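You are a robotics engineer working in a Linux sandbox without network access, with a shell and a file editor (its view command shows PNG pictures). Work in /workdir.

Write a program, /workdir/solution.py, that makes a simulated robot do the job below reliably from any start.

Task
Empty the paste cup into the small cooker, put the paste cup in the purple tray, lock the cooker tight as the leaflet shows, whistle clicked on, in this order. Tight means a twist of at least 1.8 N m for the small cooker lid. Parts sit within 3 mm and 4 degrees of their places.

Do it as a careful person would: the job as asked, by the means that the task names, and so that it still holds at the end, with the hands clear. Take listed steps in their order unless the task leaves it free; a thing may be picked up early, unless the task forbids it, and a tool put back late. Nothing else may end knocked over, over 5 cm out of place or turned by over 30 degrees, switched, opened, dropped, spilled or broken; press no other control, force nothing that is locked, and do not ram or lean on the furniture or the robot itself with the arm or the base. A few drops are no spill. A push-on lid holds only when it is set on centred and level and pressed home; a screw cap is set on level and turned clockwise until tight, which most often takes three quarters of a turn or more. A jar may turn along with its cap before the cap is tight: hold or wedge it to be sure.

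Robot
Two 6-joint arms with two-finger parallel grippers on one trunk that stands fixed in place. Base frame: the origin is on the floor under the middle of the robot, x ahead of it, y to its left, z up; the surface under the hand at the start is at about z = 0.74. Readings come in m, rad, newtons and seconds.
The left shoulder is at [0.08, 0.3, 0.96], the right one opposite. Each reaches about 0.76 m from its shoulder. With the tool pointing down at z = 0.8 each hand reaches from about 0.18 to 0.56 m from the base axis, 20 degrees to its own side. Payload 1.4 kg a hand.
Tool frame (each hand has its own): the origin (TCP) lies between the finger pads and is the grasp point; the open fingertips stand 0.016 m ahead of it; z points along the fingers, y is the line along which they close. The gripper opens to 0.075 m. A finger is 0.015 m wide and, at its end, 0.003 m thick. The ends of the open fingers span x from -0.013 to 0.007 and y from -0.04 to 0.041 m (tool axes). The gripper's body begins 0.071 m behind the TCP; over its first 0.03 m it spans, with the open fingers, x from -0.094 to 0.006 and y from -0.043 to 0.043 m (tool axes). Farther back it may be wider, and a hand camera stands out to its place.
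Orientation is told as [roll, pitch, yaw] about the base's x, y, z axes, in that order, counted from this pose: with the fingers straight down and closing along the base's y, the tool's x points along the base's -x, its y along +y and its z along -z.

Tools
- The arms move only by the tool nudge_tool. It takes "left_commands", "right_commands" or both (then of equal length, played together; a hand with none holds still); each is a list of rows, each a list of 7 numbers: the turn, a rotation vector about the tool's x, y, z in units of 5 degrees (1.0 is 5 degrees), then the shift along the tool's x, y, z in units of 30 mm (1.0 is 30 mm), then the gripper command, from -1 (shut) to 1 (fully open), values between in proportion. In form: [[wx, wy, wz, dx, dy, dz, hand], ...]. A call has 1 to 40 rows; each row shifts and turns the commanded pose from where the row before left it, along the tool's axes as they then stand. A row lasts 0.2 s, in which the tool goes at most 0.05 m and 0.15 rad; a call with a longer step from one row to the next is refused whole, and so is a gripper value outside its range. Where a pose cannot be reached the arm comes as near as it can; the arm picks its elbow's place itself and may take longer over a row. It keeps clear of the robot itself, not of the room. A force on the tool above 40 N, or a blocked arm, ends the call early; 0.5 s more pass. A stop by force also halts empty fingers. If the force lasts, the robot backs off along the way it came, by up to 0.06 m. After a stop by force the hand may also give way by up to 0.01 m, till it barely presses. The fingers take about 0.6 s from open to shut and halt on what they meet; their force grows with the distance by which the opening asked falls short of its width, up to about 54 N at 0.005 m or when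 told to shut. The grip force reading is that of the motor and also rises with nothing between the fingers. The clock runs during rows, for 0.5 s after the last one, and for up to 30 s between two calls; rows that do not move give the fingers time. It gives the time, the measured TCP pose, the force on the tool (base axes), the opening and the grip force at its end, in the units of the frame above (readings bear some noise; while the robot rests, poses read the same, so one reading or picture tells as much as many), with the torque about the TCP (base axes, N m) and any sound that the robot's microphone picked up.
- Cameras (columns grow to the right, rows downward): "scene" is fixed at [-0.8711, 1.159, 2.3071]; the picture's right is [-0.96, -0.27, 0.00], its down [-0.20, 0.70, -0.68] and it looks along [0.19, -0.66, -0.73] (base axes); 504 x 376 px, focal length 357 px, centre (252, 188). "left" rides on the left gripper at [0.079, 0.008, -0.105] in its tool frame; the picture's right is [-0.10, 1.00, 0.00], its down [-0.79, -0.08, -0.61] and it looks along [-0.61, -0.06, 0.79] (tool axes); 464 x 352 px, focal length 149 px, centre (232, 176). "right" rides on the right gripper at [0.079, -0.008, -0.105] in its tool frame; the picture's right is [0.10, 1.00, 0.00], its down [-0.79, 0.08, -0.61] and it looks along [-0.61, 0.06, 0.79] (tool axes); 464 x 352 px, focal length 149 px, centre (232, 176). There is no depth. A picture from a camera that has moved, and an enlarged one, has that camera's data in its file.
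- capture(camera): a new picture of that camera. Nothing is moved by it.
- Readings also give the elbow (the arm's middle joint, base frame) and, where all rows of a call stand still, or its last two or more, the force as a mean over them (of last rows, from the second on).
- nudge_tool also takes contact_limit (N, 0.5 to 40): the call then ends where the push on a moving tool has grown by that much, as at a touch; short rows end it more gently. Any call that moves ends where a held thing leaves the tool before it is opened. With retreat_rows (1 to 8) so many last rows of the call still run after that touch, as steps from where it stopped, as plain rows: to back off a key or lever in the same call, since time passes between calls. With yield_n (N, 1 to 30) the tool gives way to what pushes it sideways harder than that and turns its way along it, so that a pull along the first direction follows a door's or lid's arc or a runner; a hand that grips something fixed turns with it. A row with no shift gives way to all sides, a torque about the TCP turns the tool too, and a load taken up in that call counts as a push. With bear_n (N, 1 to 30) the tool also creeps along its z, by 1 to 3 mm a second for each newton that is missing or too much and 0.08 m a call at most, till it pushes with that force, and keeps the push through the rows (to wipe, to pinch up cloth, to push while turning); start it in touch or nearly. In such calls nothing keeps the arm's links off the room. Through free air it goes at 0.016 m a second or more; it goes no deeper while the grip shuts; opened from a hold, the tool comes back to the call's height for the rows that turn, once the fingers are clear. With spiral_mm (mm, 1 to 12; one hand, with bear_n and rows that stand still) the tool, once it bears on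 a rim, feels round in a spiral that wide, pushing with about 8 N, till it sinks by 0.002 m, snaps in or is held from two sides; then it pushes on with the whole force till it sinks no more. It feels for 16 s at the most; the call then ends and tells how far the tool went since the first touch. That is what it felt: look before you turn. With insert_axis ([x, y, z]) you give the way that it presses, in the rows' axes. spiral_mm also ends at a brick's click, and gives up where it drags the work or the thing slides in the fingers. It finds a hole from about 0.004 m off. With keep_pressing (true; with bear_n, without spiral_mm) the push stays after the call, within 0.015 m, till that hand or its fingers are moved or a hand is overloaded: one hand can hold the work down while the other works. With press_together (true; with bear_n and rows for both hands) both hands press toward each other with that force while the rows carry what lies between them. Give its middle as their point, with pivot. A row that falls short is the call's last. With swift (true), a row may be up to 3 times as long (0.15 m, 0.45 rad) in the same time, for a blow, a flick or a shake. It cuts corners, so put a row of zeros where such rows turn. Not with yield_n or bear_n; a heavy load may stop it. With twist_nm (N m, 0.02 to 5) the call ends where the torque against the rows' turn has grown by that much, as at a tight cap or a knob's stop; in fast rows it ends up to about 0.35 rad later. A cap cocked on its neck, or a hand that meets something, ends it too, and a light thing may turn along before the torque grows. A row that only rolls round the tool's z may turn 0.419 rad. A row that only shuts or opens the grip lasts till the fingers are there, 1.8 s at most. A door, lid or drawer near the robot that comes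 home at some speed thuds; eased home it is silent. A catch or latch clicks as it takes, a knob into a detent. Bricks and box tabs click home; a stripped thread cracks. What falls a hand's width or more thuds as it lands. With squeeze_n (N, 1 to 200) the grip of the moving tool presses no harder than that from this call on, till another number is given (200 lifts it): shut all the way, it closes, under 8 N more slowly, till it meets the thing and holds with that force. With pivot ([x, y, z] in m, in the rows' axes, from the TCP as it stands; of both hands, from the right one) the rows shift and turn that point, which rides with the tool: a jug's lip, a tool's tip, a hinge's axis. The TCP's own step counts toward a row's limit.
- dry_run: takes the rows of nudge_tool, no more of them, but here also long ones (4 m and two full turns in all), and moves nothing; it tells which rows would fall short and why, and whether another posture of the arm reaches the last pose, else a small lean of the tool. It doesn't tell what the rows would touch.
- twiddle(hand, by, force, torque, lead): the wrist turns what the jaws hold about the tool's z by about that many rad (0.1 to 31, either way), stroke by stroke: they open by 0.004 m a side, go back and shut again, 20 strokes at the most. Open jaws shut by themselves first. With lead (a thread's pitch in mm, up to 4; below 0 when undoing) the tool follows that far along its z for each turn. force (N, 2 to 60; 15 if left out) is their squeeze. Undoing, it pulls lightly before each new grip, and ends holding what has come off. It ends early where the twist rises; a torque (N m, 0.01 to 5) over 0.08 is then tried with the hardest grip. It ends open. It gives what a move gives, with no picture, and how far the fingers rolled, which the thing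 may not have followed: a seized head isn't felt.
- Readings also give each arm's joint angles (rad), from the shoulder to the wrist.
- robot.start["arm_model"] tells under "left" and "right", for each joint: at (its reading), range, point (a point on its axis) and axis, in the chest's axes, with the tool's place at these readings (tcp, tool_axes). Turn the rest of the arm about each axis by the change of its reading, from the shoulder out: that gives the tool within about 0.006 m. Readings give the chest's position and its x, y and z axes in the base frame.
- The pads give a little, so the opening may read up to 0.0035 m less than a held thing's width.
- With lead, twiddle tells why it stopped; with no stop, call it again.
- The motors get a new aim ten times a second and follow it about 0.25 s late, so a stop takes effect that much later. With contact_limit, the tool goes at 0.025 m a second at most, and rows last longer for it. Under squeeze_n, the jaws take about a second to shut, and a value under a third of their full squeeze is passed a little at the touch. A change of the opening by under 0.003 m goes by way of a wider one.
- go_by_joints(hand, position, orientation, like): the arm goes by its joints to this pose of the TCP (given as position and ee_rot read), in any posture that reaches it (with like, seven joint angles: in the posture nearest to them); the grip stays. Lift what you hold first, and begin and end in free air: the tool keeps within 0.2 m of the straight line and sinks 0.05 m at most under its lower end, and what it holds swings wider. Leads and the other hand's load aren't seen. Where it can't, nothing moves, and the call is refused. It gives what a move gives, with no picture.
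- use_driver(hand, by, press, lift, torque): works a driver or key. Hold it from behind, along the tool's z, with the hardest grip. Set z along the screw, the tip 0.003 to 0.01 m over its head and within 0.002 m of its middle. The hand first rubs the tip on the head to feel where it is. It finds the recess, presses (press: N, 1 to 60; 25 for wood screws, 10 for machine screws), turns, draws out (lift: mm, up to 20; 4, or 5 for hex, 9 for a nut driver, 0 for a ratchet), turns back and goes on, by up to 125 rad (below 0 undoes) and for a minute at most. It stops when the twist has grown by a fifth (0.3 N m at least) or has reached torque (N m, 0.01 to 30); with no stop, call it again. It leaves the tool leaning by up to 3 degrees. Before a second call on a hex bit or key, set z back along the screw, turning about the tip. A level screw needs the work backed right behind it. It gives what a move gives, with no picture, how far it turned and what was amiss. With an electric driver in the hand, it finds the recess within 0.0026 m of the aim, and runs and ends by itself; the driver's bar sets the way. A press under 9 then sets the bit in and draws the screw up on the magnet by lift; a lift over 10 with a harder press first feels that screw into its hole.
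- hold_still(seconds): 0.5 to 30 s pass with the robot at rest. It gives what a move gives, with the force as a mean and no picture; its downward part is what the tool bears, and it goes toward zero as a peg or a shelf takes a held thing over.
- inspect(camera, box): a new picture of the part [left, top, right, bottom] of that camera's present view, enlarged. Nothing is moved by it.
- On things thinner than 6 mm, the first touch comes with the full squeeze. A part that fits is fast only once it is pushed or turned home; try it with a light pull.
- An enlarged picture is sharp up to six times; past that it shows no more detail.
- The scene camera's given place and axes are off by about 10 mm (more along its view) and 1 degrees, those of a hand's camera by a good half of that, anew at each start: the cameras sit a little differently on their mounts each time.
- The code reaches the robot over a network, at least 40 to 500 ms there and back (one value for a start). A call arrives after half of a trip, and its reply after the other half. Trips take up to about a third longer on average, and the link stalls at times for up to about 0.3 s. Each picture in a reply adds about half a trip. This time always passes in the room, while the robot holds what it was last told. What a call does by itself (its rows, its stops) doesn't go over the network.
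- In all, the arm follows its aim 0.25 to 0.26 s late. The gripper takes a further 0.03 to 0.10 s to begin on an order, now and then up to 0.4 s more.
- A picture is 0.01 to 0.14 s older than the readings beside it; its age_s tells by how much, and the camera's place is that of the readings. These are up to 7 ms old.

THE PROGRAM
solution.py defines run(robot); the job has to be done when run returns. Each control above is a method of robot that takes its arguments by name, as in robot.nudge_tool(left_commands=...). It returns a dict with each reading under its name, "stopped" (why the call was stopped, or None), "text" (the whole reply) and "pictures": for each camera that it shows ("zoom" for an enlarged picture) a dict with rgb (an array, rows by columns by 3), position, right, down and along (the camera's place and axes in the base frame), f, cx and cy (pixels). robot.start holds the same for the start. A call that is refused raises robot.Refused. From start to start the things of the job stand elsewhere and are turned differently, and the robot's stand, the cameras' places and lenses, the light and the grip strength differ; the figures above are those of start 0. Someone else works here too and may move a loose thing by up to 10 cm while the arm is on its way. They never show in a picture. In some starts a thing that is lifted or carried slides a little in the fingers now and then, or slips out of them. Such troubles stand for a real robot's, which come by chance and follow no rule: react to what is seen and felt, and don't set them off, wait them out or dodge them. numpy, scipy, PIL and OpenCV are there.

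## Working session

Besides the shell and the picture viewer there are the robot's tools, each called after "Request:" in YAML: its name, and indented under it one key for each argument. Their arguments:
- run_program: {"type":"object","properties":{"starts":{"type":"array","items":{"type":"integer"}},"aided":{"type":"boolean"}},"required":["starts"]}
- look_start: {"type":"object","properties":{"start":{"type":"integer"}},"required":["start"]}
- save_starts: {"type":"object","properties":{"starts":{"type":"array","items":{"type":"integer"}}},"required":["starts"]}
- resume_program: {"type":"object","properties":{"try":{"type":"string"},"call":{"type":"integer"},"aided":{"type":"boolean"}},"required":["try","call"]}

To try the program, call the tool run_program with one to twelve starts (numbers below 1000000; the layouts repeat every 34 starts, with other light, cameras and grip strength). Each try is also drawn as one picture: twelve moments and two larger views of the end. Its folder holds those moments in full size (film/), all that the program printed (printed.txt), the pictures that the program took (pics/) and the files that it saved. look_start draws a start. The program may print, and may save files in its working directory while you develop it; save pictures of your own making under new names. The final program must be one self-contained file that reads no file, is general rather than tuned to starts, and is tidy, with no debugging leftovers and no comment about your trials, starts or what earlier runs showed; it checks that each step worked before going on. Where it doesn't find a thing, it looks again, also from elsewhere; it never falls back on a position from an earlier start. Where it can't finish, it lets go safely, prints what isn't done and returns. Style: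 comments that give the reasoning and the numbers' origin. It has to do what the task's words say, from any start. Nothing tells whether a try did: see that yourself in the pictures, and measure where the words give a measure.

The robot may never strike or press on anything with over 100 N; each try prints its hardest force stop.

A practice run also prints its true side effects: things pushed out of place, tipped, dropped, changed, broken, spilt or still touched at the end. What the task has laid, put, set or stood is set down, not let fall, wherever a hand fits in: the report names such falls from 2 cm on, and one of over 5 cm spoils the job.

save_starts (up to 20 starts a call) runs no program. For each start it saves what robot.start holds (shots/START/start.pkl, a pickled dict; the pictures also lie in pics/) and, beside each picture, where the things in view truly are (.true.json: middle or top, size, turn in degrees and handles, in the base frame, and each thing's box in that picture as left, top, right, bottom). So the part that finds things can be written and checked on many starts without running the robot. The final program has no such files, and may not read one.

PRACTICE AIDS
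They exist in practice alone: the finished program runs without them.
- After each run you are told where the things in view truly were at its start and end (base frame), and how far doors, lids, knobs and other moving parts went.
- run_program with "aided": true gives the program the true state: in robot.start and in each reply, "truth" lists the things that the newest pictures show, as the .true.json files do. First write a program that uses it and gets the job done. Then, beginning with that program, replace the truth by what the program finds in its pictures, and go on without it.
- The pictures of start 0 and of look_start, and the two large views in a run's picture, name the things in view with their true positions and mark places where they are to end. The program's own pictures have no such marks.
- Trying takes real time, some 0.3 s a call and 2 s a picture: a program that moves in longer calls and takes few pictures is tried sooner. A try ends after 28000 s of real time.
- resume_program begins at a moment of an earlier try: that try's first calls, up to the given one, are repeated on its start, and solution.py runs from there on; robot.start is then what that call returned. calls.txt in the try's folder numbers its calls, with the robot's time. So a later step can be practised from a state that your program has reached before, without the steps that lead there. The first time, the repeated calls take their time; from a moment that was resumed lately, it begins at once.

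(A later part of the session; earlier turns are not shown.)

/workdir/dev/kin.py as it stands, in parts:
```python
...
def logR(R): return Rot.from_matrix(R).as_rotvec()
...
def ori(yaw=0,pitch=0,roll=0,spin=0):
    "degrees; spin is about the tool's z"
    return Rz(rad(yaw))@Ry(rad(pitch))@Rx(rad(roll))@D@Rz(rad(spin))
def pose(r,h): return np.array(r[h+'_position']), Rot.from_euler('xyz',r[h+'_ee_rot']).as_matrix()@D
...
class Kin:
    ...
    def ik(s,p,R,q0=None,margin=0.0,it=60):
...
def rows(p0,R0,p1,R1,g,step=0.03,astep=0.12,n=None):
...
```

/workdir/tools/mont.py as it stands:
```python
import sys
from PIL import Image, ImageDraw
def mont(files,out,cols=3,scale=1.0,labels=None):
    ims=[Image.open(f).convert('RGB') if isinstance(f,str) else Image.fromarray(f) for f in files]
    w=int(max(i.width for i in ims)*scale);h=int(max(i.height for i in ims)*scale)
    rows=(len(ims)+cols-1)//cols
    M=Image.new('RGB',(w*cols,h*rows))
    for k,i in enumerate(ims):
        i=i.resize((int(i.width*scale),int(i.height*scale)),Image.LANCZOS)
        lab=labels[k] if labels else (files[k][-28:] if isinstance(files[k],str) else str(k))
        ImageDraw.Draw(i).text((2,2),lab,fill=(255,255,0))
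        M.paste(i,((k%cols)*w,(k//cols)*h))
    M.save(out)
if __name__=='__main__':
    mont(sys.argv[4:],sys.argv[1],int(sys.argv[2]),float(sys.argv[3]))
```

Request:
run_program:
  starts: [0]
  aided: true

```text
start 0: the program ran to its end; ended at 50 s after 56 calls; force stops 0; side effects: none; picture: runs/005_start0/film.png
truly, at the start (base frame, m): paste cup middle [0.437, -0.315, 0.776], turned -90.0 degrees; small cooker middle [0.509, -0.157, 0.794], turned 150.0 degrees; kanji tray top [0.491, 0.119, 0.744], turned -93.0 degrees; gasket middle [0.546, 0.115, 0.757], turned -93.0 degrees; small cooker lid middle [0.468, -0.527, 0.765], turned -145.0 degrees; red-topped whistle middle [0.41, 0.184, 0.759], turned 87.0 degrees; purple tray middle [0.491, 0.119, 0.747], turned -93.0 degrees; leaflet middle [0.787, -0.185, 0.873], turned -90.0 degrees
truly, at the end (base frame, m): paste cup middle [0.437, -0.315, 0.776], turned -90.0 degrees; small cooker middle [0.509, -0.157, 0.794], turned 150.0 degrees; kanji tray top [0.491, 0.119, 0.744], turned -93.0 degrees; gasket middle [0.546, 0.115, 0.757], turned -93.0 degrees; small cooker lid middle [0.468, -0.527, 0.765], turned -145.0 degrees; red-topped whistle middle [0.41, 0.184, 0.759], turned 87.0 degrees; purple tray middle [0.491, 0.119, 0.747], turned -93.0 degrees; leaflet middle [0.787, -0.185, 0.873], turned -90.0 degrees
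[1.2, -0.1, 0.9] None
right t 20.0 dp [ 1.2  1.7 -3.5] dR [0.3995 0.8029 0.2264] dq [ 0.09  0.93 -0.51  0.23 -0.38 -0.08] fk [ 0.2 -0.1  0.3] [-0.02 -0.14 -0.06] F [2.4, 0.7, 0.6] None
right t 20.9 dp [ 1.3  3.1 -3.6] dR [ 0.4011  0.8021 -0.0028] dq [ 0.22  0.94 -0.4   0.23 -0.39  0.22] fk [-0.3 -0.5 -0. ] [-0.02 -0.02 -0.  ] F [1.9, 0.7, 2.0] None
right t 21.8 dp [ 1.2  4.8 -3.6] dR [ 0.4011  0.8021 -0.0028] dq [ 0.51  0.94 -0.41  0.23 -0.39  0.51] fk [-0.2 -0.2 -0. ] [-0.02 -0.02 -0.  ] F [1.5, 1.0, 0.6] None
right t 23.4 dp [-7.6 -1.4  9.2] dR [0.6601 0.6241 1.0911] dq [-0.2  -1.34 -0.1   1.85 -1.1  -1.07] fk [-0.2  0.5  0. ] [0.01 0.02 0.01] F [-0.1, 0.2, 0.0] None
right t 25.5 dp [-1.7  4.5  6. ] dR [ 0.7626 -1.7915 -0.3532] dq [ 0.43 -2.24  2.9  -1.83 -0.14  0.94] fk [-0.1  0.1 -0.1] [ 0.01 -0.01 -0.07] F [-1.8, 0.7, -1.4] None
right t 28.0 dp [-6.  -0.5 -6.5] dR [-0.5018  1.795  -0.839 ] dq [0.02 0.61 0.71 0.44 0.65 0.93] fk [-0.  -0.4 -0.1] [-0.04 -0.02 -0.12] F [2.7, 1.1, 0.7] None
right t 30.8 dp [-9.2  2.3  3.8] dR [-0.1839  0.3004 -0.7574] dq [-0.13 -2.59  3.76 -1.02  0.48  0.52] fk [ 0.  -0.4 -0.5] [-0.05 -0.02  0.  ] F [-3.9, 2.0, -0.7] None
right t 32.9 dp [-6.7  2.7 -7.3] dR [ 0.5865  2.1578 -1.4663] dq [0.08 0.86 0.43 0.79 0.86 1.46] fk [ 0.   0.1 -0.4] [ 0.1   0.07 -0.05] F [2.4, -1.3, 0.1] None
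right t 34.6 dp [-17.1   7.8 -11.4] dR [ 2.0098  4.7315 -0.945 ] dq [-0.04  0.04  0.32  4.63  1.79 -0.08] fk [-0.4  0.2  0. ] [ 0.06  0.01 -0.06] F [0.8, 0.4, -0.4] None
left t 36.4 dp [  3.5   0.  -11.2] dR [-0.6877 -0.1136 -0.1726] dq [-0.28  0.93  1.18 -2.19 -0.67 -0.5 ] fk [0.2 0.1 0.1] [ 0.02  0.02 -0.05] F [1.5, 0.8, -0.6] None
left t 38.7 dp [-10.    3.4   1.9] dR [-0.5622  1.6597  0.8279] dq [-0.3  -1.36  1.96  0.81 -0.84  0.8 ] fk [-0.1 -0.1 -0.9] [ 0.08  0.03 -0.05] F [-3.3, 0.7, -0.3] None
left t 40.9 dp [-8.4  0.3 -4.8] dR [1.2184 3.0978 0.8417] dq [ 0.45  1.45 -1.25  3.13  0.69  1.19] fk [-0.2  0.4 -0.5] [0.03 0.02 0.05] F [2.0, -1.1, -0.6] None
left t 43.3 dp [-10.1   2.4  -7.3] dR [ 1.2269  3.8996 -2.1433] dq [-0.57 -0.48 -0.46  4.51 -2.36 -1.52] fk [-0.2  0.1 -0. ] [-0.01  0.02  0.02] F [0.2, 0.2, 0.4] None
left t 46.0 dp [13.8 -5.4  0.8] dR [-0.0133 -3.8045 -0.4009] dq [ 0.61  0.29  0.83 -4.75  1.29 -0.47] fk [0.1 0.2 0.1] [-0.07  0.02  0.04] F [-0.9, -0.1, -0.3] None
left t 49.3 dp [ 4.6 -0.8  3.3] dR [ 0.7847 -0.7978  2.2982] dq [ 0.49 -1.23  1.48 -3.18  2.16  3.05] fk [-0.3 -0.3  0.1] [0.01 0.   0.  ] F [-3.3, -0.1, -1.2] None
```

```bash
cd /workdir; head -22 runs/005_start0/printed.txt; ls runs/005_start0/pics/*zoom.png; python3 tools/mont.py tmp/m.png 3 1.3 runs/005_start0/pics/*zoom.png
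```

```text
right t 1.4 dp [ 8.9  1.1 -8.1] dR [ 0.4079 -1.3731  0.5777] dq [ 0.11  0.6   0.8  -2.74 -0.5  -0.51] fk [ 0.2  0.7 -0.1] [0.09 0.03 0.06] F [0.5, -0.1, 0.5] None
right t 2.3 dp [-0.3  1.3 -5.2] dR [0.5112 0.805  0.6266] dq [ 0.    0.62  0.54 -0.32 -0.49 -0.51] fk [ 0.1 -0.2 -0.4] [-0.01  0.03 -0.12] F [-0.1, 0.7, -1.3] None
right t 3.2 dp [-0.2  1.3 -5.2] dR [0.5112 0.805  0.6266] dq [ 0.    0.62  0.54 -0.32 -0.49 -0.51] fk [ 0.  -0.2 -0.4] [-0.01  0.03 -0.12] F [-0.8, -0.1, -0.8] None
right t 4.1 dp [-0.1  1.3 -5.1] dR [0.5112 0.805  0.6266] dq [ 0.    0.61  0.49 -0.32 -0.49 -0.51] fk [ 0.1 -0.2 -0.3] [-0.01 -0.03 -0.12] F [-1.5, -0.9, -1.2] None
right t 5.0 dp [-0.1  1.3 -5. ] dR [0.5126 0.6899 0.5126] dq [ 0.    0.61  0.49 -0.32 -0.49 -0.51] fk [ 0.1 -0.2 -0.4] [-0.01  0.08 -0.  ] F [-0.3, 0.3, -1.6] None
right t 5.9 dp [-0.4  1.5 -3.3] dR [0.5142 0.2891 0.5717] dq [ 0.12  0.08  0.64 -0.4  -0.5  -0.51] fk [-0.1  0.2  0.3] [-0.01  0.03  0.05] F [-1.5, 0.3, -1.5] None
right t 6.8 dp [-1.1  1.3 -0.7] dR [ 0.4016 -0.1128  0.5161] dq [ 0.   -0.45  0.85 -0.42 -0.38 -0.51] fk [-0.4 -0.6 -0.1] [-0.02  0.08 -0.  ] F [-2.7, -0.6, -1.4] None
right t 7.6 dp [-1.6  1.5  1.2] dR [ 0.4039 -0.5709  0.575 ] dq [ 0.11 -0.93  1.01 -0.61 -0.39 -0.51] fk [ 0.1 -0.1 -0. ] [-0.02  0.03  0.05] F [-3.2, 0.4, -1.6] None
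right t 8.5 dp [-1.6  1.3  2. ] dR [ 0.4045 -0.6855  0.5754] dq [ 0.11 -1.18  1.12 -0.76 -0.39 -0.51] fk [0.1 0.1 0.1] [-0.02 -0.15  0.05] F [-2.9, 0.4, -1.0] None
right t 9.4 dp [-1.3  1.3  1.9] dR [ 0.4045 -0.6855  0.5754] dq [ 0.11 -0.96  0.91 -0.66 -0.39 -0.51] fk [ 0.3  0.1 -0.2] [-0.02 -0.03  0.05] F [-3.1, -0.3, -1.3] None
right t 10.3 dp [0.8 1.3 2. ] dR [ 0.4045 -0.6855  0.5754] dq [ 0.11 -0.42  0.12 -0.41 -0.39 -0.51] fk [ 0.2  0.1 -0.3] [-0.02 -0.03  0.05] F [-2.1, -0.1, -0.6] None
right t 11.2 dp [3.  1.3 1.9] dR [ 0.4051 -0.8001  0.5758] dq [ 0.11  0.11 -0.67 -0.16 -0.39 -0.51] fk [-0.   0.1 -0.2] [-0.02  0.08  0.05] F [0.3, 0.8, 0.3] None
right t 12.0 dp [4.  1.5 1.2] dR [ 0.4036 -0.5137  0.5748] dq [ 0.11  0.52 -1.11  0.1  -0.39 -0.51] fk [-0.3 -0.1 -0.1] [-0.02  0.03  0.05] F [1.5, 0.0, 1.5] None
right t 12.9 dp [ 2.3  1.2 -2.8] dR [0.3985 0.5748 0.5137] dq [ 0.12  1.05 -0.81  0.24 -0.38 -0.51] fk [ 0.2  0.2 -0.1] [-0.01 -0.09  0.11] F [2.4, -0.1, 1.1] None
right t 13.8 dp [ 2.2  1.1 -2.8] dR [0.3985 0.5748 0.5137] dq [ 0.12  1.05 -0.81  0.24 -0.38 -0.51] fk [ 0.3  0.3 -0.1] [-0.01 -0.09  0.11] F [2.0, 0.2, 0.4] None
right t 14.7 dp [ 1.9  0.4 -3. ] dR [0.3982 0.575  0.5709] dq [-0.12  1.05 -0.69  0.24 -0.38 -0.69] fk [ 0.2 -0.6 -0.3] [-0.01  0.03 -0.  ] F [2.2, -0.2, 1.3] None
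right t 15.6 dp [ 1.4 -1.  -3.4] dR [0.3983 0.8035 0.3983] dq [-0.3   1.05 -0.52  0.24 -0.38 -0.7 ] fk [ 0.1 -0.3 -0.5] [-0.01 -0.03 -0.  ] F [2.2, 0.6, 1.5] None
right t 16.5 dp [ 1.2 -1.6 -3.7] dR [0.3991 0.8031 0.2837] dq [-0.49  1.05 -0.51  0.24 -0.38 -0.71] fk [ 0.3 -0.8 -0.2] [-0.02 -0.03 -0.06] F [1.6, 0.3, 0.3] None
right t 17.3 dp [ 1.2 -1.3 -3.8] dR [0.3991 0.8031 0.2837] dq [-0.39  1.04 -0.49  0.23 -0.49 -0.67] fk [ 0.2 -0.1 -0.1] [ 0.09 -0.02 -0.01] F [1.1, -1.2, 0.6] None
right t 18.2 dp [ 1.2 -1.1 -3.7] dR [0.3991 0.8031 0.2837] dq [-0.27  1.04 -0.49  0.23 -0.49 -0.61] fk [ 0.2  0.5 -0.2] [ 0.09 -0.02  0.05] F [1.2, 0.9, 0.5] None
right t 19.1 dp [ 1.2  0.8 -3.8] dR [0.3991 0.8031 0.2837] dq [-0.09  1.04 -0.5   0.23 -0.38 -0.32] fk [ 0.3 -0.5 -0.1] [-0.02 -0.02 -0.06] F [1.2, -0.1, 0.9] None
right t 20.0 dp [ 1.2  1.7 -3.5] dR [0.3995 0.8029 0.2264] dq [ 0.09  0.93 -0.51  0.23 -0.38 -0.08] fk [ 0.2 -0.1  0.3] [-0.02 -0.14 -0.06] F [2.4, 0.7, 0.6] None
runs/005_start0/pics/031_zoom.png
runs/005_start0/pics/034_zoom.png
runs/005_start0/pics/038_zoom.png
runs/005_start0/pics/041_zoom.png
runs/005_start0/pics/046_zoom.png
runs/005_start0/pics/050_zoom.png
runs/005_start0/pics/054_zoom.png
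runs/005_start0/pics/057_zoom.png
runs/005_start0/pics/059_zoom.png
runs/005_start0/pics/064_zoom.png
```

View /workdir/tmp/m.png

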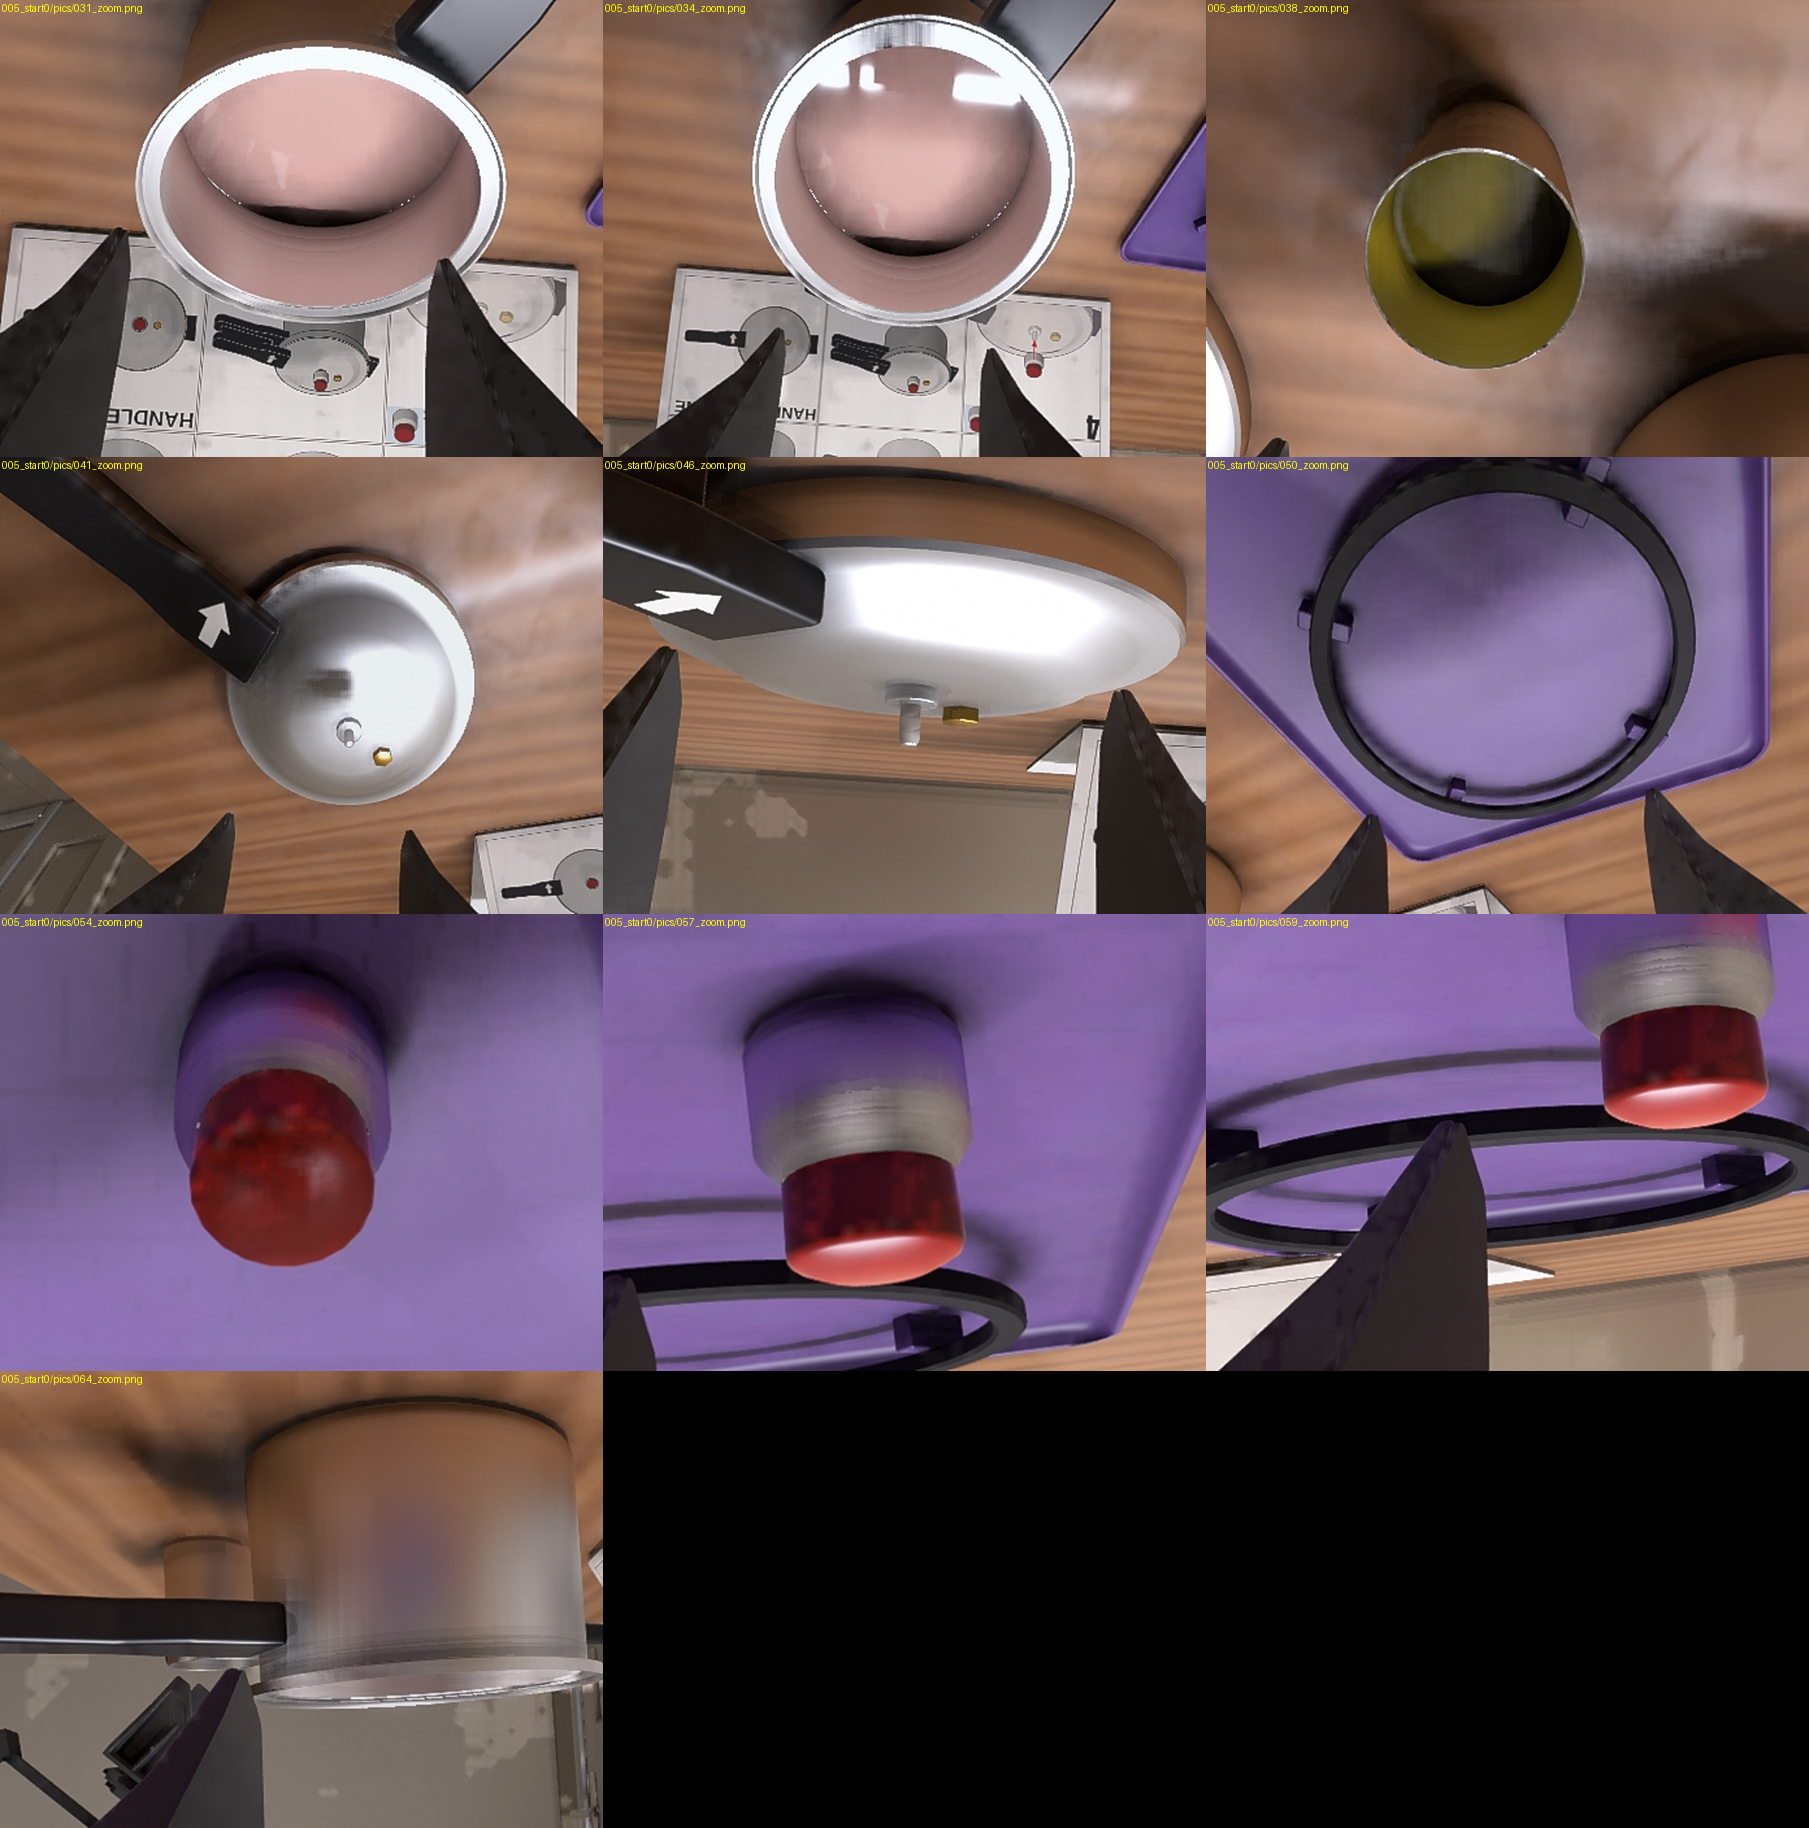

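```bash
cd /workdir; cat > dev/rig.py <<'E'
from kin import *
import pickle
np.set_printoptions(precision=4,suppress=True,linewidth=200)
class Rig:
    def __init__(s,robot,cmd=None):
        s.robot=robot; s.r=r=robot.start
        s.cmd=cmd or {h:pose(r,h) for h in('left','right')}
        try: s.K={h:Kin(r,h) for h in s.cmd}
        except KeyError:
            st=pickle.load(open('/workdir/shots/0/start.pkl','rb')); s.K={h:Kin(st,h) for h in s.cmd}
        s.g={'left':1,'right':1}; s.log=[]; s.truth={}; s.upd(r)
    def upd(s,r):
        if 'left_position' in r: s.r=r
        for o in r.get('truth',[]): s.truth[o['name']]=o
        return r
    def go(s,h,p,R,g=None,wait=0,step=0.03,astep=0.12,quiet=False,**kw):
        p=np.array(p,float)
        if g is not None: s.g[h]=g
        rr=rows(*s.cmd[h],p,R,s.g[h],step,astep)+[[0,0,0,0,0,0,s.g[h]]]*wait
        while rr:
            r=s.upd(s.robot.nudge_tool(**{h+'_commands':rr[:40]},**kw)); rr=rr[40:]
            if r['stopped']: break
        s.cmd[h]=(p,R)
        pm,Rm=pose(r,h)
        if not quiet: print(h,'t',r['time_s'],'p',pm,'dp',((pm-p)*1e3).round(1),'dR',deg(logR(Rm@R.T)).round(1),'F',r[h+'_contact_force'],'T',r[h+'_wrist_torque'],'w',r[h+'_width'],r[h+'_grip_force'],r['stopped'] or '',s.extra(r))
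        return r
    def extra(s,r):
        return [l for l in r['text'].split('\n') if not l.startswith(('left','right','chest','time_s'))] or ''
    def snap(s,h,box=None,tag=''):
        r=s.robot.capture(camera=h) if box is None else s.robot.inspect(camera=h,box=[int(b) for b in box])
        s.upd(r); c=list(r['pictures'].values())[0]
        if box is None: setattr(s,'last_'+h,c)
        s.log.append(dict(h=h,tag=tag,box=box,cam=c,r={k:v for k,v in s.r.items() if k not in('pictures','text','truth')},truth=dict(s.truth)))
        return c
    def box(s,h,pt,half):
        if h=='scene': c=s.robot.start['pictures']['scene'] if 'scene' in s.robot.start.get('pictures',{}) else s.snap('scene'); P=c['position']; M=np.array([c['right'],c['down'],c['along']]); f=c['f'];W,H=504,376
        else:
            p,R=pose(s.r,h); sg=1 if h=='left' else -1
            P=p+R@[0.079,0.008*sg,-0.105]; M=np.array([[-0.097*sg,0.995,0],[-0.787,-0.077*sg,-0.612],[-0.61,-0.06*sg,0.79]])@R.T; f=148.6;W,H=464,352
        d=M@(np.array(pt)-P); u=W/2+f*d[0]/d[2]; v=H/2+f*d[1]/d[2]; k=min(H/2,half*f/d[2]); kw=min(W/2,k*W/H)
        u=np.clip(u,kw,W-kw); v=np.clip(v,k,H-k)
        return [round(u-kw),round(v-k),round(u+kw),round(v+k)]
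    def look(s,h,pt,half,tag=''): return s.snap(h,s.box(h,pt,half),tag)
    def save(s): pickle.dump(s.log,open('log.pkl','wb'))
E
cat > solution.py <<'E'
import sys; sys.path.insert(0,'/workdir/dev')
from rig import *
def run(robot):
    G=Rig(robot); rng=np.random.default_rng(1)
    for h,sg in(('left',1),('right',-1)):
        G.go(h,[0.40,0.3*sg,1.0],ori(),wait=3)
        G.go(h,[0.30,0.3*sg,0.98],ori(0,15),wait=3)
        for g in(1,0,-1):
            G.go(h,*G.cmd[h],g=g,wait=3); G.snap(h,tag='finger'); G.snap(h,[116,140,348,316],'fingerzoom')
        G.g[h]=1
    for h,sg in(('left',1),('right',-1)):
        n=0
        while n<22:
            p=np.array([rng.uniform(0.3,0.62),sg*rng.uniform(-0.05,0.5),rng.uniform(0.95,1.08)])
            az=deg(np.arctan2(p[1]-0.3*sg,p[0]-0.06))
            R=ori(az+rng.uniform(-10,10),rng.uniform(-30,10),rng.uniform(-15,15),rng.uniform(-90,90))
            q,e=G.K[h].ik(p,R,margin=0.1)
            if e>1e-3: continue
            cp=p+R@[0.079,0,-0.105]; d=R@[-0.2,0,1]; hit=cp+d*(0.76-cp[2])/d[2]
            if not(0.35<hit[0]<0.62 and -0.5<hit[1]<0.2): continue
            n+=1
            G.go(h,p,R,wait=4); G.snap(h,tag='cal')
        G.go(h,[0.30,0.4*sg,1.05],ori(),wait=0)
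    G.save()
E
```

```text
(no output)
```

Request:
run_program:
  starts: [0,2]
  aided: true

```text
start 0: the program ran to its end; ended at 168 s after 112 calls; force stops 0; side effects: none; picture: runs/006_start0/film.png
truly, at the start (base frame, m): paste cup middle [0.437, -0.315, 0.776], turned -90.0 degrees; small cooker middle [0.509, -0.157, 0.794], turned 150.0 degrees; kanji tray top [0.491, 0.119, 0.744], turned -93.0 degrees; gasket middle [0.546, 0.115, 0.757], turned -93.0 degrees; small cooker lid middle [0.468, -0.527, 0.765], turned -145.0 degrees; red-topped whistle middle [0.41, 0.184, 0.759], turned 87.0 degrees; purple tray middle [0.491, 0.119, 0.747], turned -93.0 degrees; leaflet middle [0.787, -0.185, 0.873], turned -90.0 degrees
truly, at the end (base frame, m): paste cup middle [0.437, -0.315, 0.776], turned -90.0 degrees; small cooker middle [0.509, -0.157, 0.794], turned 150.0 degrees; kanji tray top [0.491, 0.119, 0.744], turned -93.0 degrees; gasket middle [0.546, 0.115, 0.757], turned -93.0 degrees; small cooker lid middle [0.468, -0.527, 0.765], turned -145.0 degrees; red-topped whistle middle [0.41, 0.184, 0.759], turned 87.0 degrees; purple tray middle [0.491, 0.119, 0.747], turned -93.0 degrees
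  5.4 -113.7] F [2.6, 1.9, 1.0] T [-0.03, -0.02, -0.02] w 0.0749 0.1  
right t 116.3 p [ 0.3832 -0.0736  0.9772] dp [ 49.3 266.2   0.6] dR [ -9.   -1.9 110.2] F [1.6, 1.1, 1.2] T [0.02, -0.07, -0.01] w 0.0749 0.0  
right t 121.8 p [0.4071 0.0723 0.9663] dp [-63.7 497.7   6.9] dR [ -8.2  -1.1 111.1] F [-3.0, -3.0, -3.2] T [-0.06, 0.02, -0.02] w 0.0749 0.1  
right t 126.4 p [ 0.3099 -0.028   0.965 ] dp [-60.8 183.6 -16.2] dR [-38.3 -18.1 167.2] F [2.0, 1.2, 1.2] T [0.04, -0.03, 0.0] w 0.0749 0.1  
right t 127.7 p [ 0.3102 -0.0277  0.9656] dp [-97.4 278.  -51.6] dR [ 15.2  18.7 -32.4] F [0.5, 1.9, 0.7] T [0.02, -0.04, 0.02] w 0.0749 0.1  
right t 130.4 p [0.2844 0.0319 1.0142] dp [-53.5 290.8 -14.7] dR [ 15.8  18.4 -34.2] F [-1.6, -2.5, -1.4] T [-0.03, -0.04, -0.01] w 0.0749 0.1  
right t 132.2 p [0.3348 0.1335 1.0128] dp [  8.  114.5  58.8] dR [ 27.2  32.7 -60.6] F [-2.5, -2.0, -1.2] T [0.06, 0.0, -0.02] w 0.0749 0.0  
right t 134.2 p [0.2667 0.0383 0.9501] dp [-216.4  238.7   -1.1] dR [ 23.1  31.9 -22.5] F [1.5, 2.7, 1.3] T [0.0, 0.0, 0.0] w 0.0749 0.1  
right t 137.1 p [ 0.1703 -0.0537  0.9825] dp [-240.3  265.9    5.3] dR [ 24.3  30.3 -23.8] F [-1.1, 1.2, 1.2] T [-0.03, 0.01, 0.03] w 0.0749 0.1  
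right t 140.5 p [0.3021 0.0925 1.0891] dp [-117.9  193.3   50.3] dR [ 25.1  29.4 -23.7] F [-2.1, -1.7, -1.7] T [-0.04, -0.04, -0.04] w 0.0749 0.1  
right t 145.9 p [0.2008 0.0876 1.036 ] dp [-163.1  258.6   71.2] dR [ 23.8  31.  -24.7] F [2.2, 2.0, 0.3] T [0.03, 0.01, -0.01] w 0.0749 0.1  
right t 148.0 p [0.2472 0.1546 1.1055] dp [-91.2 117.6  77.3] dR [24.9 26.7 16.2] F [-0.7, -1.3, -0.4] T [0.06, -0.05, 0.02] w 0.0749 0.0  
right t 150.7 p [0.2949 0.1048 1.0319] dp [-102.7  150.7   21.2] dR [24.6 26.8 15.4] F [0.5, -0.1, 0.3] T [0.03, 0.02, 0.06] w 0.0749 0.1  
right t 153.6 p [0.3863 0.0038 0.9676] dp [-81.8 170.7 -71.5] dR [22.  27.8 14.2] F [1.1, 0.9, 0.8] T [-0.01, 0.0, 0.01] w 0.0749 0.1  
right t 157.3 p [ 0.296  -0.2331  0.9431] dp [ -22.6  147.4 -107.7] dR [23.3 28.5 13.5] F [1.3, 0.5, 0.6] T [0.02, -0.04, 0.0] w 0.0749 0.1  
right t 159.7 p [ 0.3445 -0.2265  0.885 ] dp [ -50.7  177.3 -140.4] dR [23.3 28.1 12.6] F [-2.2, -0.7, -0.4] T [0.0, -0.01, -0.05] w 0.0749 0.0  
right t 164.5 p [ 0.292  -0.0057  0.9758] dp [-84.  150.  -33.8] dR [21.4 29.7 12.1] F [2.0, 1.0, 0.3] T [-0.05, 0.04, -0.05] w 0.0749 0.1  
right t 167.4 p [ 0.2815 -0.2253  0.9467] dp [ -18.5  174.7 -103.3] dR [24.9 21.4 21.8] F [-1.8, -0.1, -0.3] T [0.08, -0.05, -0.02] w 0.0749 0.0

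start 2: the program ran to its end; ended at 205 s after 112 calls; force stops 0; side effects: none; picture: runs/006_start2/film.png
truly, at the start (base frame, m): paste cup middle [0.444, -0.33, 0.776], turned -97.0 degrees; small cooker middle [0.509, -0.157, 0.794], turned 150.0 degrees; kanji tray top [0.479, 0.125, 0.744], turned 89.0 degrees; gasket middle [0.424, 0.126, 0.757], turned 89.0 degrees; small cooker lid middle [0.52, -0.529, 0.765], turned -172.0 degrees; red-topped whistle middle [0.563, 0.064, 0.759], turned -91.0 degrees; purple tray middle [0.479, 0.125, 0.747], turned 89.0 degrees; leaflet middle [0.787, -0.185, 0.873], turned -90.0 degrees
truly, at the end (base frame, m): paste cup middle [0.444, -0.33, 0.776], turned -97.0 degrees; small cooker middle [0.509, -0.157, 0.794], turned 150.0 degrees; kanji tray top [0.479, 0.125, 0.744], turned 89.0 degrees; gasket middle [0.424, 0.126, 0.757], turned 89.0 degrees; small cooker lid middle [0.52, -0.529, 0.765], turned -172.0 degrees; red-topped whistle middle [0.563, 0.064, 0.759], turned -91.0 degrees; purple tray middle [0.479, 0.125, 0.747], turned 89.0 degrees
   5.4 -113.7] F [-0.3, 0.9, -0.4] T [0.01, -0.05, -0.06] w 0.0748 0.0  
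right t 143.5 p [ 0.3834 -0.0755  0.9795] dp [ 49.5 264.3   2.9] dR [ -9.1  -1.8 110.4] F [0.8, 0.9, 1.3] T [-0.02, -0.02, -0.05] w 0.0748 0.0  
right t 149.7 p [0.4096 0.074  0.9676] dp [-61.2 499.4   8.2] dR [ -8.2  -1.5 111.1] F [-3.3, -2.8, -0.7] T [0.0, 0.07, 0.03] w 0.0748 0.1  
right t 155.0 p [ 0.3099 -0.0271  0.9657] dp [-60.8 184.5 -15.5] dR [-38.9 -17.8 167.2] F [1.5, 1.6, 0.4] T [0.02, -0.01, 0.0] w 0.0748 0.0  
right t 157.1 p [ 0.3106 -0.0282  0.9655] dp [-97.  277.5 -51.7] dR [ 14.9  18.6 -32.3] F [-0.1, 0.2, 0.2] T [0.0, -0.02, 0.0] w 0.0748 0.1  
right t 160.4 p [0.2846 0.0313 1.0124] dp [-53.3 290.2 -16.5] dR [ 15.8  18.3 -34.2] F [-2.2, -1.6, -0.7] T [-0.01, -0.04, -0.01] w 0.0748 0.1  
right t 162.8 p [0.3345 0.1345 1.0096] dp [  7.7 115.5  55.6] dR [ 26.6  32.5 -60.6] F [-1.5, -3.0, -1.6] T [0.03, -0.01, 0.0] w 0.0748 0.1  
right t 165.4 p [0.266  0.0387 0.9512] dp [-217.1  239.1    0. ] dR [ 23.2  31.6 -22.2] F [1.7, 1.8, 0.5] T [-0.01, 0.06, 0.08] w 0.0748 0.0  
right t 169.1 p [ 0.1699 -0.0533  0.9832] dp [-240.7  266.3    6. ] dR [ 24.1  29.7 -23.4] F [0.5, 2.3, 0.4] T [-0.06, 0.01, -0.04] w 0.0748 0.1  
right t 173.1 p [0.3007 0.095  1.0892] dp [-119.3  195.8   50.4] dR [ 24.7  29.2 -23.5] F [-2.4, -2.2, -1.1] T [-0.03, 0.01, -0.03] w 0.0748 0.0  
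right t 179.2 p [0.2006 0.0905 1.0367] dp [-163.3  261.5   71.9] dR [ 24.   30.6 -24.2] F [2.2, 1.3, 0.8] T [-0.03, 0.02, 0.0] w 0.0748 0.1  
right t 181.9 p [0.2446 0.1561 1.1   ] dp [-93.8 119.1  71.8] dR [24.  27.2 16.1] F [-0.8, -1.2, -0.7] T [0.06, -0.01, -0.01] w 0.0748 0.0  
right t 185.2 p [0.2912 0.1044 1.024 ] dp [-106.4  150.3   13.3] dR [23.3 28.2 15.2] F [-1.5, -0.9, -0.3] T [0.04, 0.01, 0.03] w 0.0748 0.0  
right t 188.8 p [0.3861 0.005  0.9661] dp [-82.  171.9 -73. ] dR [21.5 28.1 14.3] F [0.4, 0.6, 0.6] T [0.02, 0.0, 0.01] w 0.0748 0.0  
right t 193.1 p [ 0.297  -0.2323  0.944 ] dp [ -21.6  148.2 -106.8] dR [23.1 28.3 13.5] F [1.1, 0.0, 0.0] T [0.02, -0.06, 0.0] w 0.0748 0.0  
right t 196.2 p [ 0.3469 -0.2235  0.8873] dp [ -48.3  180.3 -138.1] dR [22.9 27.5 13.2] F [-3.5, -1.3, 0.0] T [0.03, 0.01, -0.03] w 0.0748 0.1  
right t 201.6 p [ 0.2905 -0.007   0.9747] dp [-85.5 148.7 -34.9] dR [20.6 29.8 12.1] F [0.6, 1.0, -0.6] T [-0.04, -0.01, -0.03] w 0.0748 0.0  
right t 205.2 p [ 0.2838 -0.223   0.9502] dp [-16.2 177.  -99.8] dR [24.7 20.4 22.4] F [-0.6, -0.6, 0.5] T [0.08, -0.02, -0.01] w 0.0748 0.1
```

```bash
cd /workdir; cut -c1-420 runs/006_start0/printed.txt | head -42
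```

```text
left t 2.1 p [0.399  0.3    0.9979] dp [-1.   0.  -2.1] dR [-0.7  0.5 -0.1] F [-0.9, -0.4, -1.7] T [-0.03, 0.0, -0.03] w 0.0751 0.1  
left t 4.2 p [0.3037 0.2997 0.9754] dp [ 3.7 -0.3 -4.6] dR [-0.7  0.1  0.1] F [2.3, 1.2, 1.1] T [-0.03, -0.03, -0.01] w 0.0751 0.0  
left t 5.6 p [0.3036 0.2997 0.9754] dp [ 3.6 -0.3 -4.6] dR [-0.7  0.1  0.1] F [2.5, 0.2, 0.6] T [-0.05, -0.02, 0.01] w 0.0751 0.0  
left t 7.8 p [0.3028 0.2997 0.9755] dp [ 2.8 -0.3 -4.5] dR [-0.7  0.1  0.1] F [1.9, 0.6, 0.8] T [-0.01, -0.02, -0.02] w 0.0382 0.0  
left t 10.0 p [0.3027 0.2997 0.9755] dp [ 2.7 -0.3 -4.5] dR [-0.7  0.1  0.1] F [1.0, 0.0, 0.5] T [-0.02, 0.01, -0.01] w 0.0001 41.7  
right t 12.6 p [ 0.398  -0.2982  0.9928] dp [-2.   1.8 -7.2] dR [0.5 1.  0.6] F [-0.4, 0.1, -1.0] T [0.02, -0.03, 0.01] w 0.0752 0.1  
right t 14.7 p [ 0.304  -0.2984  0.9747] dp [ 4.   1.6 -5.3] dR [ 0.6 -0.3  0.4] F [2.7, -0.2, 0.7] T [0.01, -0.03, 0.01] w 0.0752 0.1  
right t 16.2 p [ 0.3039 -0.2984  0.9747] dp [ 3.9  1.6 -5.3] dR [ 0.6 -0.2  0.4] F [2.3, 0.6, 0.7] T [0.02, -0.01, 0.03] w 0.0752 0.1  
right t 18.4 p [ 0.3037 -0.2985  0.9748] dp [ 3.7  1.5 -5.2] dR [ 0.6 -0.2  0.4] F [1.9, -0.2, 0.4] T [0.04, 0.01, 0.0] w 0.038 0.1  
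right t 20.6 p [ 0.3036 -0.2986  0.9748] dp [ 3.6  1.4 -5.2] dR [ 0.6 -0.2  0.4] F [2.5, -0.5, 0.7] T [-0.02, -0.02, 0.01] w 0.0 41.7  
left t 24.8 p [0.4    0.2052 0.9656] dp [ 3.   5.8 -1.8] dR [0.6 1.  1.4] F [2.5, 0.4, 1.1] T [0.05, 0.01, 0.05] w 0.075 0.1  
left t 27.8 p [0.3581 0.1742 0.9506] dp [ 1.   6.3 -0.2] dR [ 0.9 -1.  -0. ] F [-1.3, 0.7, -0.6] T [0.01, -0.04, -0.04] w 0.075 0.0  
left t 32.0 p [0.3349 0.0624 0.9832] dp [-0.2  0.6 -3.7] dR [-0.   1.2  0.9] F [1.1, -0.7, 0.3] T [0.02, 0.04, 0.01] w 0.075 0.0  
left t 34.8 p [0.346  0.0674 0.9807] dp [-38.6 -41.2  18. ] dR [-23.9   9.7 138.6] F [0.5, -1.7, 0.0] T [0.07, -0.02, 0.03] w 0.075 0.1  
left t 36.1 p [0.3459 0.0671 0.9806] dp [-103.2   66.5  -51.5] dR [ 23.8   2.7 -73.5] F [1.0, -1.1, -0.2] T [0.01, -0.02, 0.01] w 0.075 0.1  
left t 37.5 p [0.346  0.0675 0.9822] dp [ 20.4 -32.  -42.7] dR [ 18.2 -14.  -67.8] F [-0.6, -0.8, 1.3] T [0.01, -0.06, 0.04] w 0.075 0.1  
left t 40.4 p [0.4669 0.0599 1.0265] dp [  89.  -161.8    8.6] dR [ 17.1 -14.7 -69.6] F [-2.7, 1.4, -1.7] T [-0.04, -0.02, -0.05] w 0.075 0.0  
left t 43.1 p [ 0.4462 -0.0252  1.0066] dp [  -6.5 -187.4  -23.2] dR [ 19.  -12.5 -68.8] F [2.5, -2.4, 1.7] T [0.07, -0.02, -0.03] w 0.075 0.0  
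left t 45.6 p [ 0.4708 -0.0532  1.01  ] dp [ -47.3 -245.2    5.9] dR [  29.7  -23.7 -110.9] F [-1.7, 0.2, -1.7] T [-0.01, 0.01, -0.02] w 0.075 0.1  
left t 48.8 p [0.4586 0.1142 1.0314] dp [152.2   5.4 -20.1] dR [ 25.5 -21.8 -85.4] F [2.6, -1.7, 1.1] T [-0.02, -0.01, 0.01] w 0.075 0.0  
left t 51.0 p [0.5437 0.0352 1.0578] dp [ 113.2 -181.5   46.5] dR [ 30.9 -21.6 -98.6] F [-0.7, 0.4, 0.1] T [-0.07, -0.07, 0.01] w 0.075 0.2  
left t 56.5 p [0.3691 0.1857 1.0091] dp [ 56.6 162.2 -45.7] dR [  28.9  -17.8 -100. ] F [1.1, 0.2, 0.5] T [0.04, 0.01, -0.01] w 0.075 0.0  
left t 59.6 p [0.3692 0.187  0.992 ] dp [ 55.8 177.5 -25.4] dR [  4.8  -1.2 -24. ] F [2.1, -1.0, 1.5] T [-0.01, 0.02, 0.02] w 0.075 0.1  
left t 63.6 p [0.4402 0.2003 0.9823] dp [ 55.2 144.3 -15.5] dR [  9.2 -12.4 -48. ] F [-3.2, 0.9, -1.5] T [0.02, -0.08, -0.05] w 0.075 0.1  
left t 67.2 p [0.4735 0.2444 0.9596] dp [103.9 113.2  -6.7] dR [  5.3  -5.1 -22.6] F [2.3, -0.6, 0.3] T [-0.02, 0.04, 0.02] w 0.075 0.1  
left t 71.7 p [0.4193 0.2054 0.9851] dp [ 81.2 136.6 -15.2] dR [  6.7  -5.7 -24.1] F [2.4, -0.3, 1.1] T [0.04, 0.01, -0.04] w 0.075 0.1  
left t 75.1 p [0.4256 0.2821 1.0615] dp [105.5 127.7  -0.8] dR [  7.4  -7.1 -24.4] F [-2.3, -0.3, -1.9] T [0.02, -0.04, 0.0] w 0.075 0.1  
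left t 77.8 p [0.401  0.2554 1.0382] dp [ 96.1 138.9  -9.6] dR [  5.4  -5.5 -23.3] F [2.3, -0.3, 0.2] T [-0.03, 0.0, -0.04] w 0.075 0.0  
left t 81.2 p [0.5765 0.1675 0.9753] dp [81.4 75.7  9.7] dR [  6.9  -7.3 -22.7] F [-2.6, 0.9, -0.8] T [0.03, -0.07, 0.04] w 0.075 0.0  
left t 82.7 p [0.596  0.1676 0.9992] dp [121.8  12.1 -48.3] dR [-22.5  -0.4  23.5] F [-0.9, 1.0, -0.7] T [-0.1, -0.22, -0.03] w 0.075 0.0  
left t 85.4 p [0.5236 0.0711 0.9604] dp [127.1 -24.1 -33.3] dR [-18.3   6.3  22.6] F [3.1, -0.2, 1.5] T [-0.02, 0.02, -0.01] w 0.075 0.0  
left t 91.1 p [0.5096 0.1098 0.9692] dp [114.7 -25.9 -37.7] dR [-18.6   3.8  22.2] F [0.9, 0.1, 0.9] T [0.03, -0.06, -0.03] w 0.075 0.0  
left t 94.0 p [0.3237 0.3174 0.9406] dp [  23.7  -82.6 -109.4] dR [-19.1   5.3  24.4] F [1.8, 1.0, 0.7] T [-0.05, -0.02, 0.08] w 0.075 0.1  
right t 97.3 p [ 0.5317 -0.3732  0.9543] dp [-8.2  6.4  2. ] dR [0.8 0.7 0.1] F [-3.7, 0.9, -0.6] T [0.02, 0.04, 0.02] w 0.0749 0.2  
right t 101.1 p [ 0.4256 -0.1192  0.9594] dp [ 1.  -1.6  4.8] dR [-0.2 -0.8  0.3] F [-3.4, -0.9, -0.7] T [0.01, 0.0, 0.02] w 0.0749 0.0  
right t 105.6 p [ 0.3489 -0.4472  1.0585] dp [ -1.9   1.2 -12. ] dR [ 0.8  2.5 -0.5] F [-0.9, 0.8, -1.9] T [0.01, 0.05, -0.03] w 0.0749 0.1  
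right t 110.0 p [ 0.3335 -0.0894  0.9545] dp [-4.1 -9.2 -3. ] dR [-1.   1.  -0.9] F [-0.8, -1.6, -1.7] T [-0.02, 0.01, -0.02] w 0.0749 0.1  
right t 112.6 p [0.3348 0.0137 0.9944] dp [ 1.4 -3.   3.6] dR [ 0.6 -0.6 -0.7] F [-1.0, -2.1, -1.8] T [0.0, -0.01, -0.01] w 0.0749 0.0  
right t 115.1 p [ 0.3839 -0.0738  0.9781] dp [-123.4  272.2   19.4] dR [  24.6    5.4 -113.7] F [2.6, 1.9, 1.0] T [-0.03, -0.02, -0.02] w 0.0749 0.1  
right t 116.3 p [ 0.3832 -0.0736  0.9772] dp [ 49.3 266.2   0.6] dR [ -9.   -1.9 110.2] F [1.6, 1.1, 1.2] T [0.02, -0.07, -0.01] w 0.0749 0.0  
right t 121.8 p [0.4071 0.0723 0.9663] dp [-63.7 497.7   6.9] dR [ -8.2  -1.1 111.1] F [-3.0, -3.0, -3.2] T [-0.06, 0.02, -0.02] w 0.0749 0.1  
right t 126.4 p [ 0.3099 -0.028   0.965 ] dp [-60.8 183.6 -16.2] dR [-38.3 -18.1 167.2] F [2.0, 1.2, 1.2] T [0.04, -0.03, 0.0] w 0.0749 0.1  
```

```bash
cd /workdir; python3 - <<'E'
import pickle,sys
sys.path.insert(0,'tools')
from mont import mont
ims=[];lab=[]
for s in (0,2):
    L=pickle.load(open(f'runs/006_start{s}/log.pkl','rb'))
    for e in L:
        if e['tag']=='fingerzoom': ims.append(e['cam']['rgb']); lab.append(f"{s} {e['h']} {e['r'][e['h']+'_width']} f={e['cam']['f']} {e['cam']['cx']} {e['cam']['cy']}")
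mont(ims,'tmp/m.png',3,1.2,lab)
E
```

```text
(no output)
```

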